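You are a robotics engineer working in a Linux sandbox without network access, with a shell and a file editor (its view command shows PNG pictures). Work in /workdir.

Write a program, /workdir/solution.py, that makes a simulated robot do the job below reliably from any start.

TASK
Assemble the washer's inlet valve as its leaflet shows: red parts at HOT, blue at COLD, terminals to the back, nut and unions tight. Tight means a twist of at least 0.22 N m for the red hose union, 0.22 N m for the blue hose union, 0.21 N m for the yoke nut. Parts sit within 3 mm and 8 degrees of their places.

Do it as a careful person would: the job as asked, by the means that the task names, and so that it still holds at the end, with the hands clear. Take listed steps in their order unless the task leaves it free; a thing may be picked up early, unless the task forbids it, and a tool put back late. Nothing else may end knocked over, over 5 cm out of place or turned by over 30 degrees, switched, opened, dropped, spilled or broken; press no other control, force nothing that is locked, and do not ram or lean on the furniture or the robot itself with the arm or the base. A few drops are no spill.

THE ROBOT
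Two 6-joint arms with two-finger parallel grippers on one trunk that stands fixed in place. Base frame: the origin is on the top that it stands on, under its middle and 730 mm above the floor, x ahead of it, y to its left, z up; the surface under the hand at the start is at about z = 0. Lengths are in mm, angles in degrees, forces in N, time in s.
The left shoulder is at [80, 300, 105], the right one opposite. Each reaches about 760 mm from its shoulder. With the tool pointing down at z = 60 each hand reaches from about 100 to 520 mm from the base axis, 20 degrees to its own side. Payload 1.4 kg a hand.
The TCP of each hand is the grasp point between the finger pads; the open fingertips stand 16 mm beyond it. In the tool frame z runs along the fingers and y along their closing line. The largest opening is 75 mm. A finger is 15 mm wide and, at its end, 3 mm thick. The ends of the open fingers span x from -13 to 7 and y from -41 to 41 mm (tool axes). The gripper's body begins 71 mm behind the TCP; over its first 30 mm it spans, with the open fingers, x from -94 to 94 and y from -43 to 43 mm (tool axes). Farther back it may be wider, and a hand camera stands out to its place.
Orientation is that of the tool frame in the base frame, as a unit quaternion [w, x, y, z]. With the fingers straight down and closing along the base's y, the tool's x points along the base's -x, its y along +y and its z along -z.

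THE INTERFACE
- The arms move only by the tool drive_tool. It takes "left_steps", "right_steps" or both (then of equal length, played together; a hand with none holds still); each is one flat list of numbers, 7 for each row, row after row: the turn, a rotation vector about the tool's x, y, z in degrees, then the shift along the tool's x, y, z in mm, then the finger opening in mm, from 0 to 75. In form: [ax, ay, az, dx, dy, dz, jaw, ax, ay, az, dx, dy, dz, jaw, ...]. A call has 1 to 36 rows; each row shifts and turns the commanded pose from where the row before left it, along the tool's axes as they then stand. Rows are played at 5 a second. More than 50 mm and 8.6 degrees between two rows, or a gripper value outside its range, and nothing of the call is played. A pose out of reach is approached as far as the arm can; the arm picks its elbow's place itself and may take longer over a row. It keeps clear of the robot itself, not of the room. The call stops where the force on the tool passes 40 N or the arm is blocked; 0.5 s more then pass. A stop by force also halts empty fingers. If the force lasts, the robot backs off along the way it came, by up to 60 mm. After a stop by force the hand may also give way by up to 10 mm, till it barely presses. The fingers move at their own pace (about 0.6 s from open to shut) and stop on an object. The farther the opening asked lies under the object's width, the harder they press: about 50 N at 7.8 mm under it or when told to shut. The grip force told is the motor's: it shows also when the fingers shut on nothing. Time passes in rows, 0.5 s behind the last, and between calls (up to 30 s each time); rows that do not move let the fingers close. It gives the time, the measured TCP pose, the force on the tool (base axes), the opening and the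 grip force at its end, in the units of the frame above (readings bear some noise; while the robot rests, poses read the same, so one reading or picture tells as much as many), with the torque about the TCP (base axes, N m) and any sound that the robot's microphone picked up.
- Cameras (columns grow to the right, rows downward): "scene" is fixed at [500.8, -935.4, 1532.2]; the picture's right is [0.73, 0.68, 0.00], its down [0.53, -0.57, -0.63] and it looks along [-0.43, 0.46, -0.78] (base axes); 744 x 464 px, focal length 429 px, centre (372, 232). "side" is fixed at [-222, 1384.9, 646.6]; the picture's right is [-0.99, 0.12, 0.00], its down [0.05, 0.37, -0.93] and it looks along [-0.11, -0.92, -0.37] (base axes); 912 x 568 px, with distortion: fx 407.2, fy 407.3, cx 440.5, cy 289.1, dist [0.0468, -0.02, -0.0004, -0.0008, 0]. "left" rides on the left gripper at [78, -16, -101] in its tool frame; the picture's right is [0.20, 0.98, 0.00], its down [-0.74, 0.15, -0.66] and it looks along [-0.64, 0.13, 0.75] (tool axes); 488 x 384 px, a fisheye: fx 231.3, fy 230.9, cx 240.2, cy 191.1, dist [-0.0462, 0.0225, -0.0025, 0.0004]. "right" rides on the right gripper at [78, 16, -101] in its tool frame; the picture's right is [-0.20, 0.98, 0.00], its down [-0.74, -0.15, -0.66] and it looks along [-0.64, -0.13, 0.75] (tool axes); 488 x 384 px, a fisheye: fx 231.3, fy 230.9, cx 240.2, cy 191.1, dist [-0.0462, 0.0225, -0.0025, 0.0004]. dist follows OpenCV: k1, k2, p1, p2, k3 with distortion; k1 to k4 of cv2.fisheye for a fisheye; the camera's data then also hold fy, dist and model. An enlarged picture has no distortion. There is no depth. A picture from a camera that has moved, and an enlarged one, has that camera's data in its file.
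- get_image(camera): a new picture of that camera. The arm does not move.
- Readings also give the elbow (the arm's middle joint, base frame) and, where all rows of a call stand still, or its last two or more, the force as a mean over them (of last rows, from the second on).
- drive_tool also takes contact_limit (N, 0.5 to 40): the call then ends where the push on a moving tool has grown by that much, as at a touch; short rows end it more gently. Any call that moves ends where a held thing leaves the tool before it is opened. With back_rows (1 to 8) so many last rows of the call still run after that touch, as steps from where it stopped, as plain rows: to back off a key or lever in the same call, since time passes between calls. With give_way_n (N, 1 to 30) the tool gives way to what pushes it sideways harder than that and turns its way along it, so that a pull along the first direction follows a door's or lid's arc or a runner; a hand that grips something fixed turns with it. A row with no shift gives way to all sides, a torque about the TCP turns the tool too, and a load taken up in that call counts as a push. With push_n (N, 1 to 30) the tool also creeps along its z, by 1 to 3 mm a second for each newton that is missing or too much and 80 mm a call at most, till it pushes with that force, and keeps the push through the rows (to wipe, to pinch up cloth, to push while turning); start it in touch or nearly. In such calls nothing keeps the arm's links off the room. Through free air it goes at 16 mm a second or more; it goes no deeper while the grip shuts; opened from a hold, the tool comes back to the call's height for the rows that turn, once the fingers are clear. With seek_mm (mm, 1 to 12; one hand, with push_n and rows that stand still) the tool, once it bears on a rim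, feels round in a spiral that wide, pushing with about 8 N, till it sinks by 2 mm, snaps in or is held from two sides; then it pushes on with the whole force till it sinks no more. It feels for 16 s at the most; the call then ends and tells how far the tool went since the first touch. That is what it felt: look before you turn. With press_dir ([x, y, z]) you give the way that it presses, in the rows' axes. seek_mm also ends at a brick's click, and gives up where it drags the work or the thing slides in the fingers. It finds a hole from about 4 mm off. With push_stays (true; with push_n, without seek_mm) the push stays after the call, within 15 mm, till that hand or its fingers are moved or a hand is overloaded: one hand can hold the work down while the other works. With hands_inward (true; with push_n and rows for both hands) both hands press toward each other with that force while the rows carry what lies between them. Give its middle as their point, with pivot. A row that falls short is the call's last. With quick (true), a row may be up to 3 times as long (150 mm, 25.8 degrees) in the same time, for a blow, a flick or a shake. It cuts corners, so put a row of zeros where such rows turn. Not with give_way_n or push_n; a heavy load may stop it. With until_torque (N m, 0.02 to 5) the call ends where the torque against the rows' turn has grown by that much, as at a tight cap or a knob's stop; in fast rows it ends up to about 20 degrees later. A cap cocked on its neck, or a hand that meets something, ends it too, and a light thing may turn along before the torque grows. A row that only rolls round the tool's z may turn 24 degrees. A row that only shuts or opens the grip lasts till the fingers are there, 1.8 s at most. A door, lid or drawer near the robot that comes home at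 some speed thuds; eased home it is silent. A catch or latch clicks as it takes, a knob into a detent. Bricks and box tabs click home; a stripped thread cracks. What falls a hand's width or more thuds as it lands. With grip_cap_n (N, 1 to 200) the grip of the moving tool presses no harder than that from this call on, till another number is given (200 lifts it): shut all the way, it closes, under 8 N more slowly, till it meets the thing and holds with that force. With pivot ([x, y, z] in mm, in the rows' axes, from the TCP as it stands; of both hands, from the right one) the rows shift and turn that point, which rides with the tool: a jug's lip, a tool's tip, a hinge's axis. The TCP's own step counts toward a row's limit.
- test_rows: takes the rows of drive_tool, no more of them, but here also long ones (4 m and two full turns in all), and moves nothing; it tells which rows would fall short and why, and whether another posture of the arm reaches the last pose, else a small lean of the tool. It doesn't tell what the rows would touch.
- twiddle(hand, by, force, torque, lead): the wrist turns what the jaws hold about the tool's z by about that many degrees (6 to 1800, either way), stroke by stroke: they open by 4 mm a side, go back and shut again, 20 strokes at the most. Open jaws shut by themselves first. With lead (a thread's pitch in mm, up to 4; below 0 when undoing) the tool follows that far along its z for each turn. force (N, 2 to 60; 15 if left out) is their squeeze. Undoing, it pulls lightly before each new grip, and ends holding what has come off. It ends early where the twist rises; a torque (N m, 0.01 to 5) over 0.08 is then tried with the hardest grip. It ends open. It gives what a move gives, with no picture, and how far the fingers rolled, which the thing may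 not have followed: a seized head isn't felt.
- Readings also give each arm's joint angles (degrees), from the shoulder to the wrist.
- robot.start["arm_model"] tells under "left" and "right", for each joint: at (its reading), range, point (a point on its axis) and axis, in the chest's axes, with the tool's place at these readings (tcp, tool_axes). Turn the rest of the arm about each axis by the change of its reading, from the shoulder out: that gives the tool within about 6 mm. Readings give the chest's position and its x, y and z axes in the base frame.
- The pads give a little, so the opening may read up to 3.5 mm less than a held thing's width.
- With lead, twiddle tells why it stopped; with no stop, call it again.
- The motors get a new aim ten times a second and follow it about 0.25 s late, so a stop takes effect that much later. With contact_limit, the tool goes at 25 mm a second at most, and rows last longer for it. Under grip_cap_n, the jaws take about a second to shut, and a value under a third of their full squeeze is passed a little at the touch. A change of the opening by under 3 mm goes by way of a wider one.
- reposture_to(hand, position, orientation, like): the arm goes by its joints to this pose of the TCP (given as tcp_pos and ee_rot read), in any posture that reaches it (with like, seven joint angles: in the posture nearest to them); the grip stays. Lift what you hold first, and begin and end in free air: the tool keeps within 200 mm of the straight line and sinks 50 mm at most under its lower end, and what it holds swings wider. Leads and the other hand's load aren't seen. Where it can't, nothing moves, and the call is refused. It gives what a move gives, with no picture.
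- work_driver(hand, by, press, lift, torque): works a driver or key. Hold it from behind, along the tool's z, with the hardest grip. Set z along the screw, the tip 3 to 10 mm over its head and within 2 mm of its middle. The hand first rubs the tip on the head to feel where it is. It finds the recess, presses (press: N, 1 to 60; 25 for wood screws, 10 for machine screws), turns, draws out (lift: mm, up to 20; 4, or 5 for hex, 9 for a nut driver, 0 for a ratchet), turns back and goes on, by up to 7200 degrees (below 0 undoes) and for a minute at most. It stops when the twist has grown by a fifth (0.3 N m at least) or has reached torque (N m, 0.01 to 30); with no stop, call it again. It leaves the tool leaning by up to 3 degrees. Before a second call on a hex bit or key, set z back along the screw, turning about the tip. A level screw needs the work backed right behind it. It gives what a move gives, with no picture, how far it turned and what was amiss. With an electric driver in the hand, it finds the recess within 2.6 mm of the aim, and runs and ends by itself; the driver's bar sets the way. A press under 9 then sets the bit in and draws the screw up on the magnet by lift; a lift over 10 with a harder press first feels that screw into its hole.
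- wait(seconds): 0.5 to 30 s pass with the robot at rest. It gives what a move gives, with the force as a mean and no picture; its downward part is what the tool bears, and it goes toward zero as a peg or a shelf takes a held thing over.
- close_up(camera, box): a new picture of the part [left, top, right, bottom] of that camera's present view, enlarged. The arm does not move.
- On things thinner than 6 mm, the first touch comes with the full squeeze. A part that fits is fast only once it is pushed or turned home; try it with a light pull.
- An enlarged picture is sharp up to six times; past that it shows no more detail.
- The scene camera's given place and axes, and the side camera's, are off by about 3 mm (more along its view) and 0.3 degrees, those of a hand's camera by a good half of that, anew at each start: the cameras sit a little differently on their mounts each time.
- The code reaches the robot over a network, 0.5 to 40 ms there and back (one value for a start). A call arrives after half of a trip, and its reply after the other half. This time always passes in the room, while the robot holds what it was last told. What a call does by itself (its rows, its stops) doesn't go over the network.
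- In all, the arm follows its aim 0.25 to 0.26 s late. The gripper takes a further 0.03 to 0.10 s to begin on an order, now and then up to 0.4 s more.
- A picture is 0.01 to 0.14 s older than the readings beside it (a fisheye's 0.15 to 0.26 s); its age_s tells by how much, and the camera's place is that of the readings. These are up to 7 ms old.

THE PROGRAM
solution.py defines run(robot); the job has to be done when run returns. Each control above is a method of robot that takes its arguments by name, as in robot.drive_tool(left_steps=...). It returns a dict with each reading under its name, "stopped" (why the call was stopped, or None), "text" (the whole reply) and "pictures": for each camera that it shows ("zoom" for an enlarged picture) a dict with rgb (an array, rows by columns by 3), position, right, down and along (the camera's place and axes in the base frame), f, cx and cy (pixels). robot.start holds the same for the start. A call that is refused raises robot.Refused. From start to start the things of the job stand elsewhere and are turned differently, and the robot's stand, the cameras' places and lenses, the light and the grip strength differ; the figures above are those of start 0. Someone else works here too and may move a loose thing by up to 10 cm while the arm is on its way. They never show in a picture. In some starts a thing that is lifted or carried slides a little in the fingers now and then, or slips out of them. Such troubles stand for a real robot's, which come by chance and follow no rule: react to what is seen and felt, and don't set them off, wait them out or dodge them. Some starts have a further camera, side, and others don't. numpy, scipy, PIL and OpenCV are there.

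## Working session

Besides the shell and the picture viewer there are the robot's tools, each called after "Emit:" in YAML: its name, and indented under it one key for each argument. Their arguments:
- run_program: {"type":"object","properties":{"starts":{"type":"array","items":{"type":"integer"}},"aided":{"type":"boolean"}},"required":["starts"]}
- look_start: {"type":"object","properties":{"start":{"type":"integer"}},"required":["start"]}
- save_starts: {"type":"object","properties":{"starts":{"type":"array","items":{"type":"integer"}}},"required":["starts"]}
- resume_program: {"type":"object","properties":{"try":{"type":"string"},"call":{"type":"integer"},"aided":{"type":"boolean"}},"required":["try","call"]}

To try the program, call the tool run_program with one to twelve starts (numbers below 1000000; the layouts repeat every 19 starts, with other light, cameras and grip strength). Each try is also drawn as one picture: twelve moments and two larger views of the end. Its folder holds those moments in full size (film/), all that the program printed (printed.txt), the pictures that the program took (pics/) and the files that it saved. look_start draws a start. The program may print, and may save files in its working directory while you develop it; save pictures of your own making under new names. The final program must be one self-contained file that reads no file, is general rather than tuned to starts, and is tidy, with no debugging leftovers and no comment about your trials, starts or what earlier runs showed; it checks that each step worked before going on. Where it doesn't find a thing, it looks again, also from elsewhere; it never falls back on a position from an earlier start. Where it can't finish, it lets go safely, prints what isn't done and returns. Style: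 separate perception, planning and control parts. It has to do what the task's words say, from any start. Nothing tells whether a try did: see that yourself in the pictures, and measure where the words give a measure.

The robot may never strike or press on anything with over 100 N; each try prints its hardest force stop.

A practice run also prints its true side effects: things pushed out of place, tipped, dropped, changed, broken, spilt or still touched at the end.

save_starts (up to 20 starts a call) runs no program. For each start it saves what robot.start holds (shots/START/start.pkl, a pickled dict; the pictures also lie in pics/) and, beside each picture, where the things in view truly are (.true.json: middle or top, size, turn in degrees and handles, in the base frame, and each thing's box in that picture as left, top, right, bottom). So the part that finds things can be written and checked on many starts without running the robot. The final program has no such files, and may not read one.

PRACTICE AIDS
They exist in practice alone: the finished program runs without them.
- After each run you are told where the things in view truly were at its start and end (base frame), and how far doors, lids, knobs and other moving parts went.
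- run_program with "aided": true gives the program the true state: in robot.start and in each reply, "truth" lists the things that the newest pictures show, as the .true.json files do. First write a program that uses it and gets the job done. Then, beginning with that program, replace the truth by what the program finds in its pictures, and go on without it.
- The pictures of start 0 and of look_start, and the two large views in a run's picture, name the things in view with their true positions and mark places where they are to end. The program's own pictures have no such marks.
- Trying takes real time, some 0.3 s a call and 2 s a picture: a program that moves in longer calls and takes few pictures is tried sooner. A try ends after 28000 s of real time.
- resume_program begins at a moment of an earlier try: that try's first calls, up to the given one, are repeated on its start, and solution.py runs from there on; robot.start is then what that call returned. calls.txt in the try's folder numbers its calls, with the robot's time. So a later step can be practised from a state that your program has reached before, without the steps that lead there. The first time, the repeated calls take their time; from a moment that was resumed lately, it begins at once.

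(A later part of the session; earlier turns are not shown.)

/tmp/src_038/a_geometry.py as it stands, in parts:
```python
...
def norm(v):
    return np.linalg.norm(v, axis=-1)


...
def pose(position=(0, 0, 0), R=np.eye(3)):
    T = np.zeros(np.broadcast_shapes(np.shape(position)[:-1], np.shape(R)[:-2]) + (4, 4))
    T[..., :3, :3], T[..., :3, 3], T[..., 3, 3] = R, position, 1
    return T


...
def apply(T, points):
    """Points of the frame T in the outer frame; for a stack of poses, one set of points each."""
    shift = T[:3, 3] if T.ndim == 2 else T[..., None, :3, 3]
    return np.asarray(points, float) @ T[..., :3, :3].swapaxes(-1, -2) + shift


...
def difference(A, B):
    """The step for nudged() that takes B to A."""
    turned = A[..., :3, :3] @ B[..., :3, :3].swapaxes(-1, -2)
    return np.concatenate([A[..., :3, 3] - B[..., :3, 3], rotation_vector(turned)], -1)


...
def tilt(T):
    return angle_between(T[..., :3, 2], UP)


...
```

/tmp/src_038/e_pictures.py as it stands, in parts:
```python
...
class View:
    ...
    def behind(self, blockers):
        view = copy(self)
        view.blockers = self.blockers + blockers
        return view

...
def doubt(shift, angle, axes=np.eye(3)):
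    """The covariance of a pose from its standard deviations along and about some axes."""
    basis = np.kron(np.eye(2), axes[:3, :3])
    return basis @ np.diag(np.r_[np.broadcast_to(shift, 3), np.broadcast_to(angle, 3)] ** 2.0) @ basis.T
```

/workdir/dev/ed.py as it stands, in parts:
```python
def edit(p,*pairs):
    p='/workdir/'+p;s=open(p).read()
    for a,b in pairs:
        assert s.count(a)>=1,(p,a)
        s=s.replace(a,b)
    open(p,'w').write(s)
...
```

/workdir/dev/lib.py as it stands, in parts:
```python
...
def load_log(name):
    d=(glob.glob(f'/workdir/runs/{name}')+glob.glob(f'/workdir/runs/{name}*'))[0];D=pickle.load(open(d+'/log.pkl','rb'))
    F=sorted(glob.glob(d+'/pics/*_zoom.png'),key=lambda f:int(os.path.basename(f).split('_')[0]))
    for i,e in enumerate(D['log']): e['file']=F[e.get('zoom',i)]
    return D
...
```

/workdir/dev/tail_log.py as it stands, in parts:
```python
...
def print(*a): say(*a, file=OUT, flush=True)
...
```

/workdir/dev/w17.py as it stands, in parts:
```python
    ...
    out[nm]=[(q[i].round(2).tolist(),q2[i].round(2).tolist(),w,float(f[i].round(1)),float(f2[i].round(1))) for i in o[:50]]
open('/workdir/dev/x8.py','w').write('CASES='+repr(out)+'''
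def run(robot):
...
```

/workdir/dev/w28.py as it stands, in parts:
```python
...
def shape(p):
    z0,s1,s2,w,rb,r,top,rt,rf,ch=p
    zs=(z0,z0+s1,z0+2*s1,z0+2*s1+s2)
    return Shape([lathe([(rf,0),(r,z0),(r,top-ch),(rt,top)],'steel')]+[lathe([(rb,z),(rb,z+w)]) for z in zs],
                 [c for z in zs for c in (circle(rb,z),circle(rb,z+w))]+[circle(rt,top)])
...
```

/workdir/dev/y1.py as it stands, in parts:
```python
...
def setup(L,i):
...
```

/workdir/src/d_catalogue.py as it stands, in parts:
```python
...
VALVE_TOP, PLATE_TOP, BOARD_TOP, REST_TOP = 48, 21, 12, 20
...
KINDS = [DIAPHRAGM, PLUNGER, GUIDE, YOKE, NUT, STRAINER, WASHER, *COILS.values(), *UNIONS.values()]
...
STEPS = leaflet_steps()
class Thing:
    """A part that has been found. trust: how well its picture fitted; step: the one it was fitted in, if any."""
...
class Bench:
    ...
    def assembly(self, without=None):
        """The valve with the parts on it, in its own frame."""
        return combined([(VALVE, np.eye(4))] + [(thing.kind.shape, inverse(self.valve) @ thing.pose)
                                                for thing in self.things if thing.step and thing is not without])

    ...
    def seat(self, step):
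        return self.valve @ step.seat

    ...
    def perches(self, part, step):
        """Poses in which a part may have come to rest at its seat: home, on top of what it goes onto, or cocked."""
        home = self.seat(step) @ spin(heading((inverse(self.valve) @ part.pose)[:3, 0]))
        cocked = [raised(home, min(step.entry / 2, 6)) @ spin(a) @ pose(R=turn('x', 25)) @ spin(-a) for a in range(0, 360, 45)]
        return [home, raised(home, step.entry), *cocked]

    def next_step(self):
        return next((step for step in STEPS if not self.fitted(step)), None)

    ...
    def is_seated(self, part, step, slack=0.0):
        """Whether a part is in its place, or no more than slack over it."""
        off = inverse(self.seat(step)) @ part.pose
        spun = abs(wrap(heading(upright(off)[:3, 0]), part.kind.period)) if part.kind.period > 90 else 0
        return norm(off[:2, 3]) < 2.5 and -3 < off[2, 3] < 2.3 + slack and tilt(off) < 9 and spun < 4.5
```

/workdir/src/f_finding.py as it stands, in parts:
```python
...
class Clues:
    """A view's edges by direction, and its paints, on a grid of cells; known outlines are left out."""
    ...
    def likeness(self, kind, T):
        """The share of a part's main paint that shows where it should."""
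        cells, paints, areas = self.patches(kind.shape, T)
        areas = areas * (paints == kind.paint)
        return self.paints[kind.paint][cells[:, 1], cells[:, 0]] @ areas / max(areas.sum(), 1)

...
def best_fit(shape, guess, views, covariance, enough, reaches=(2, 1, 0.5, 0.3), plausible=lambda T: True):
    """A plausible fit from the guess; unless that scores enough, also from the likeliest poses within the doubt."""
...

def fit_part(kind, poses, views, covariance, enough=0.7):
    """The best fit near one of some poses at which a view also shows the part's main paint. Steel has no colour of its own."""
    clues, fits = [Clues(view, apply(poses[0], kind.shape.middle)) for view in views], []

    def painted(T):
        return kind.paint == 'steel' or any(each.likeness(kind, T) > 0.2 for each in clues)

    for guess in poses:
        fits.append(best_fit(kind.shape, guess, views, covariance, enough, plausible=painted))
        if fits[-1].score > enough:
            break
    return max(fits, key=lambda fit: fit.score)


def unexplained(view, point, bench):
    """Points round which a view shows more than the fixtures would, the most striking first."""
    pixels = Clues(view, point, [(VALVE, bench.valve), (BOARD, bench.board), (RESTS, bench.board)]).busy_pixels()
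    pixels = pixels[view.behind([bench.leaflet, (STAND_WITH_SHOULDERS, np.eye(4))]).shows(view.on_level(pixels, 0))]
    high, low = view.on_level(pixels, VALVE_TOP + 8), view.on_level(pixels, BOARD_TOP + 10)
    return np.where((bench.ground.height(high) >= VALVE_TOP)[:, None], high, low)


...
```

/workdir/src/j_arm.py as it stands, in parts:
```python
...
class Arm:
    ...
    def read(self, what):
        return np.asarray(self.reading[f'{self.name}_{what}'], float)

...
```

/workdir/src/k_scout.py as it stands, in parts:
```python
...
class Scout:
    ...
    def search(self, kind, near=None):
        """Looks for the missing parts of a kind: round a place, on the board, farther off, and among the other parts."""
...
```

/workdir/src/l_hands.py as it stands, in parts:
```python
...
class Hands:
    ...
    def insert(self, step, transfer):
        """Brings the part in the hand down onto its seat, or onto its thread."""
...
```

```bash
cd /workdir; cat > /tmp/e.py <<'E'
import sys,re; sys.path.insert(0,'/workdir/dev')
from ed import edit
s=open('/workdir/src/f_finding.py').read()
old=s[s.index('def fit_part('):s.index('def unexplained(')]
edit('src/f_finding.py',(old,'''def fit_on_valve(kind, poses, views, covariance, enough=0.7):
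    """The fit of a part near the first of some poses, unless one near another is clearly better.

    The valve's own rims can pass for a part's, so it must not be sunk into the valve, and has to show its paint.
    """
    floor = VALVE_TOP - 3.5 + min(0, *(step.seat[2, 3] for step in STEPS if step.kind is kind))
    clues, best = [Clues(view, apply(poses[0], kind.shape.middle)) for view in views], None

    def plausible(T):
        return T[2, 3] > floor and (kind.paint == 'steel' or any(each.likeness(kind, T) > 0.2 for each in clues))

    for guess in poses:
        if best is None or best.score < enough:
            fit = best_fit(kind.shape, guess, views, covariance, enough, plausible=plausible)
            best = fit if best is None or fit.score > best.score + 0.06 else best
    return best


'''))
edit('src/k_scout.py',('fit_part(','fit_on_valve('))
E
python3 /tmp/e.py; cd dev; export OMP_NUM_THREADS=1 OPENBLAS_NUM_THREADS=1
cat > y7.py <<'E'
from y1 import *
import re
def drops(name):
    L=load_log(name)['log'];txt=open(f'/workdir/runs/{name}/out.txt').read().split('\n')
    for k,l in enumerate(txt):
        if 'PLANTED' not in l: continue
        step=[s for s in STEPS if s.name in l][0];tr=eval([x for x in txt[k+1:k+4] if 'TRUE' in x][0].split('TRUE')[1]);n=int(re.search(r'pics (\d+)',l).group(1))
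        if step.kind.paint!='steel': continue
        seen=0
        for i in range(n,min(n+5,len(L))):
            s=L[i]['tag']=='find_again' and setup(L,i)
            if not s: continue
            b,views,kind,T,sc,idx=s;seat=b.seat(step);t=min(tr,key=lambda t:norm(np.array(t[1])-seat[:3,3]))
            me=min([t for t in b.things if t.kind is kind and not t.step],key=lambda t:norm(t.pose[:3,3]-seat[:3,3]))
            vs=[v.behind([(b.assembly(),b.valve)]) for v in views];P=b.perches(me,step)
            f=fit_on_valve(kind,[me.pose,*P],vs,doubt(4,7))
            print(name,step.name,'true',(np.array(t[1])-seat[:3,3]).round(),t[2],'| new',round(f.score,2),(apply(f.pose,kind.shape.middle)-seat[:3,3]).round(),round(tilt(f.pose)),'FOUND' if f.score>=.45 else '',flush=True)
def present(name):
    L=load_log(name)['log'];n=bad=0;cnt=Counter()
    for i,e in enumerate(L):
        s=e['tag'] in('install','screw') and setup(L,i)
        if not s: continue
        b,views,kind,T,sc,idx=s;step=b.next_step()
        if step is None or kind is not step.kind: continue
        cnt[step,e['tag']]+=1
        if cnt[step,e['tag']]>1: continue
        t=Thing(kind,T,1);vs=[v.behind([(b.assembly(),b.valve)]) for v in views];P=b.perches(t,step)
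        f=fit_on_valve(kind,[P[0],*P],vs,doubt(4,7));u=Thing(kind,f.pose,1);n+=1
        if f.score<.45 or b.is_seated(u,step,step.thread)!=b.is_seated(t,step,step.thread) or norm(difference(f.pose,T)[:3])>1.5:
            print(name,e['tag'],step.name,round(sc,2),round(f.score,2),difference(f.pose,T).round(1),b.is_seated(t,step,step.thread),b.is_seated(u,step,step.thread),flush=True)
    print(name,'checked',n,flush=True)
for name in sys.argv[1:]: (drops if name>'05' else present)(name)
E
time (timeout 330 python3 y7.py 051_start{5,12,17,16,2,14} 050_start{2,13,14,4,5} > /tmp/a.txt 2>&1 & timeout 330 python3 y7.py 039_start{22,24,29,34,39} > /tmp/b.txt 2>&1; wait); cat /tmp/a.txt /tmp/b.txt
python3 - <<'E'
from lib import *
KN={k.name:k for k in KINDS};low={}
for name in sorted(os.listdir('../runs')):
    if name[:3] in('038','039'):
        for i,e in enumerate(load_log(name)['log']):
            for n,T,cam,sc,idx in e['fits']:
                if n!='valve' and len(idx)==2 and idx[0]==i and sc>.35: low.setdefault(n,[]).append(T[2,3])
print({k:round(min(v),1) for k,v in low.items()})
E
```

```text
051_start5 strainer at HOT true [-171.  -14.  -20.] 0 | new 0.25 [-4.  1. 12.] 4 
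051_start5 strainer at HOT true [-171.  -14.  -20.] 0 | new 0.29 [-4.  1. 12.] 2 
051_start12 strainer at HOT true [ -98. -100.  -20.] 0 | new 0.31 [-1. -0. 24.] 33 
051_start12 strainer at HOT true [ -98. -100.  -20.] 0 | new 0.28 [-5.  1. 14.] 6 
051_start12 plunger at HOT true [-10.  17.   5.] 90 | new 0.23 [-12.  -2.  15.] 7 
051_start12 plunger at HOT true [-10.  17.   5.] 90 | new 0.24 [-23.  -2.  35.] 13 
051_start17 strainer at HOT true [ 19.  74. -24.] 61 | new 0.25 [-4.  4. 15.] 7 
051_start17 strainer at HOT true [ 19.  74. -24.] 61 | new 0.33 [-0.  1. 24.] 34 
051_start17 plunger at HOT true [ 6. -9. 22.] 0 | new 0.69 [-5. -2. 22.] 0 FOUND
051_start16 strainer at HOT true [ 1. -5. 16.] 0 | new 0.53 [ 0. -1. 16.] 1 FOUND
051_start16 plunger at HOT true [-1. -6. 17.] 14 | new 0.71 [-2. -2. 17.] 14 FOUND
051_start2 strainer at HOT true [-3. -2. 30.] 85 | new 0.38 [-7. 10. 23.] 31 
051_start2 strainer at HOT true [-3. -2. 30.] 85 | new 0.32 [-5.  9. 21.] 34 
051_start14 strainer at HOT true [ 7. -2. 30.] 48 | new 0.22 [ 1. -3. 14.] 18 
051_start14 strainer at HOT true [ 7. -2. 30.] 48 | new 0.43 [-0. -0. 24.] 47 
050_start2 strainer at HOT true [-11. -28.  16.] 0 | new 0.6 [-11. -23.  16.] 0 FOUND
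050_start2 strainer at COLD true [-27. -75. -20.] 89 | new 0.29 [-5. -0. 13.] 7 
050_start2 strainer at COLD true [-27. -75. -20.] 89 | new 0.28 [-5. -1. 13.] 6 
050_start13 strainer at HOT true [-85.  -7. -28.] 90 | new 0.27 [-4.  1. 12.] 11 
050_start13 strainer at HOT true [-85.  -7. -28.] 90 | new 0.31 [-5.  1. 13.] 8 
050_start14 strainer at COLD true [ 0. 81. 16.] 0 | new 0.26 [-5. -1. 13.] 10 
050_start14 strainer at COLD true [ 0. 81. 16.] 0 | new 0.3 [-4. -1. 12.] 7 
050_start4 strainer at COLD true [19. 27. 38.] 0 | new 0.64 [ 8.  7. 38.] 0 FOUND
050_start4 strainer at COLD true [19. 27. 38.] 0 | new 0.64 [ 8.  7. 38.] 0 FOUND
050_start5 strainer at HOT true [-6.  0. 16.] 0 | new 0.55 [-1. -0. 16.] 3 FOUND
050_start5 strainer at COLD true [-9. -4. 30.] 71 | new 0.23 [-1.  5. 15.] 3 
050_start5 strainer at COLD true [-9. -4. 30.] 71 | new 0.27 [-4.  1. 13.] 31 
039_start22 checked 19
039_start24 checked 19
039_start29 checked 19
039_start34 checked 19
{'diaphragm': np.float64(40.8), 'plunger': np.float64(47.5), 'plunger guide': np.float64(48.1), 'red coil': np.float64(52.4), 'blue coil': np.float64(52.0), 'coil yoke': np.float64(86.6), 'yoke nut': np.float64(90.6), 'strainer': np.float64(47.9), 'hose washer': np.float64(70.1), 'red hose union': np.float64(60.5), 'blue hose union': np.float64(60.7)}
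real	5m30.011s
user	8m49.692s
sys	0m6.270s
```

```bash
cd /workdir && cat build.sh && ./build.sh && cd dev && python3 lint.py; cd /workdir; diff old/final_049.py solution.py; wc -l solution.py
```

```text
#!/bin/bash
cd /workdir; cat src/*.py "$@" > solution.py; python3 -c "compile(open('solution.py').read(),'s','exec')"; wc -l solution.py
2350 solution.py
undefined set()
unused ['_', 'run']
attrs []
438c438
< VALVE_TOP, BOARD_TOP, REST_TOP = 48, 12, 20
---
> VALVE_TOP, PLATE_TOP, BOARD_TOP, REST_TOP = 48, 21, 12, 20
655a656,665
>     def is_at_seat(self, part, step):
>         """Whether a part is on, in or over a seat, however askew."""
>         return norm((part.middle - self.seat(step)[:3, 3])[:2]) < 25
> 
>     def perches(self, part, step):
>         """Poses in which a part may have come to rest at its seat: home, on top of what it goes onto, or cocked."""
>         home = self.seat(step) @ spin(heading((inverse(self.valve) @ part.pose)[:3, 0]))
>         cocked = [raised(home, min(step.entry / 2, 6)) @ spin(a) @ pose(R=turn('x', 25)) @ spin(-a) for a in range(0, 360, 45)]
>         return [home, raised(home, step.entry), *cocked]
> 
975,977c985,992
< def best_fit(shape, guess, views, covariance, enough, reaches=(2, 1, 0.5, 0.3)):
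<     """A fit from the guess; unless that scores enough, also from the likeliest poses within the doubt."""
<     best = Fit(shape, guess, views, covariance, reaches)
---
> def best_fit(shape, guess, views, covariance, enough, reaches=(2, 1, 0.5, 0.3), plausible=lambda T: True):
>     """A plausible fit from the guess; unless that scores enough, also from the likeliest poses within the doubt."""
>     def fit_from(start):
>         fit = Fit(shape, guess, views, covariance, reaches, start)
>         fit.score *= plausible(fit.pose)
>         return fit
> 
>     best = fit_from(guess)
984c999
<                 fit = Fit(shape, guess, views, covariance, reaches, start)
---
>                 fit = fit_from(start)
988a1004,1021
> def fit_on_valve(kind, poses, views, covariance, enough=0.7):
>     """The fit of a part near the first of some poses, unless one near another is clearly better.
> 
>     The valve's own rims can pass for a part's, so it must not be sunk into the valve, and has to show its paint.
>     """
>     floor = VALVE_TOP - 3.5 + min(0, *(step.seat[2, 3] for step in STEPS if step.kind is kind))
>     clues, best = [Clues(view, apply(poses[0], kind.shape.middle)) for view in views], None
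> 
>     def plausible(T):
>         return T[2, 3] > floor and (kind.paint == 'steel' or any(each.likeness(kind, T) > 0.2 for each in clues))
> 
>     for guess in poses:
>         if best is None or best.score < enough:
>             fit = best_fit(kind.shape, guess, views, covariance, enough, plausible=plausible)
>             best = fit if best is None or fit.score > best.score + 0.06 else best
>     return best
> 
> 
1007c1040,1042
<     """Whether there is ground at this level under a part's lowest points."""
---
>     """Whether there is ground at this level under a part's lowest points, and the part isn't inside the valve."""
>     if level < VALVE_TOP == ground.height(apply(T, kind.shape.middle)):
>         return False
1017c1052
<     levels = ground.heights_near(point, reach + 15) & {0, BOARD_TOP, REST_TOP, VALVE_TOP}
---
>     levels = ground.heights_near(point, reach + 15) & {0, BOARD_TOP, REST_TOP, PLATE_TOP, VALVE_TOP}
1858a1894,1897
>         if bench.is_at_seat(part, bench.next_step()):
>             if not self.measure_at_valve(arm, part, doubt(1.5, 4)):
>                 raise Trouble('it is not where it was')
>             return
1867,1868c1906,1907
<     def find_again(self, part, step):
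<         """Finds a part after a mishap: over its seat if it was near that, else wherever it has got to."""
---
>     def find_again(self, part, step, least):
>         """Finds a part after a mishap: at its seat if it was near that and fits there well enough, else wherever it has got to."""
1870,1872c1909,1911
<         if norm((place - bench.seat(step)[:3, 3])[:2]) < 25:
<             arm, last = self.look_at_seat(step), part.pose
<             for guess in (bench.seat(step) @ spin(heading((inverse(bench.valve) @ last)[:3, 0])), last):
---
>         if bench.is_at_seat(part, step):
>             arm, perches = self.look_at_seat(step), bench.perches(part, step)
>             for guess in (perches[0], part.pose):
1874c1913
<                 if self.measure_at_valve(arm, part, doubt((2, 2, 4), 6), 0.45):
---
>                 if self.measure_at_valve(arm, part, doubt(4, 7), least, perches):
1942,1943c1981,1982
<     def measure_at_valve(self, worker, part, covariance, least=SURE):
<         """Sets a part's pose right by a view from each hand. Tells whether it was there."""
---
>     def measure_at_valve(self, worker, part, covariance, least=SURE, alternatives=()):
>         """Sets a part's pose right by a view from each hand. Tells whether it was there, or near one of some other poses."""
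1947c1986
<         found = self.adopt(part, best_fit(part.kind.shape, part.pose, views, covariance, 0.7), least)
---
>         found = self.adopt(part, fit_on_valve(part.kind, [part.pose, *alternatives], views, covariance), least)
2232,2234c2271,2272
<         seat = self.bench.seat(step)[:3, 3]
<         return min(self.bench.candidates(step.kind),
<                    key=lambda part: (norm((part.middle - seat)[:2]) > 25, -part.middle[1] * step.seat[1, 3]))
---
>         return max(self.bench.candidates(step.kind),
>                    key=lambda part: (self.bench.is_at_seat(part, step), part.middle[1] * step.seat[1, 3]))
2262,2263c2300
<             at_valve = norm((part.middle - self.bench.seat(step)[:3, 3])[:2]) < 25
<             self.hands.pick(part, transfer, step.entry + 10 if at_valve else 25)
---
>             self.hands.pick(part, transfer, step.entry + 10 if self.bench.is_at_seat(part, step) else 25)
2293c2330
<             self.scout.find_again(self.part, step)
---
>             self.scout.find_again(self.part, step, TRUSTED if self.mishaps[step] < 3 else CONVINCING)
2350 solution.py
```

```bash
cd /workdir && cp solution.py old/final_052.py && md5sum solution.py && grep -n -i "truth\|open(\|pickle\|debug\|plant" solution.py | head -20; tail -30 solution.py
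```

```text
d1fd01ed93706a1dff8ef68a6aaf58e5  solution.py
    def recover(self, step):
        """Frees the hands, and finds out where the part in work is now."""
        for arm in self.station.arms:
            if arm.load and self.bench.is_seated(arm.load, step, step.thread):
                arm.let_go(arm.opening + JAW_PLAY)
            self.hands.free(arm)
        if self.scout.valve_astray:
            self.scout.find_valve_again()
        if self.part in self.bench.things:
            self.scout.find_again(self.part, step, TRUSTED if self.mishaps[step] < 3 else CONVINCING)

    def finish(self):
        """Leaves the hands empty and clear, and tells what is not done."""
        for arm in self.station.arms:
            try:
                self.hands.free(arm)
                self.station.park(arm)
            except Trouble as trouble:
                print(f'{arm.name} arm: {trouble}')
        undone = [step.name for step in STEPS if not (self.bench and self.bench.fitted(step))]
        print('Not done: ' + ', '.join(undone) if undone else 'The valve is assembled.')


def run(robot):
    job = Job(robot)
    try:
        job.do()
    except (Trouble, robot.Refused) as trouble:
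        print(f'Stopped: {trouble}')
    job.finish()
```

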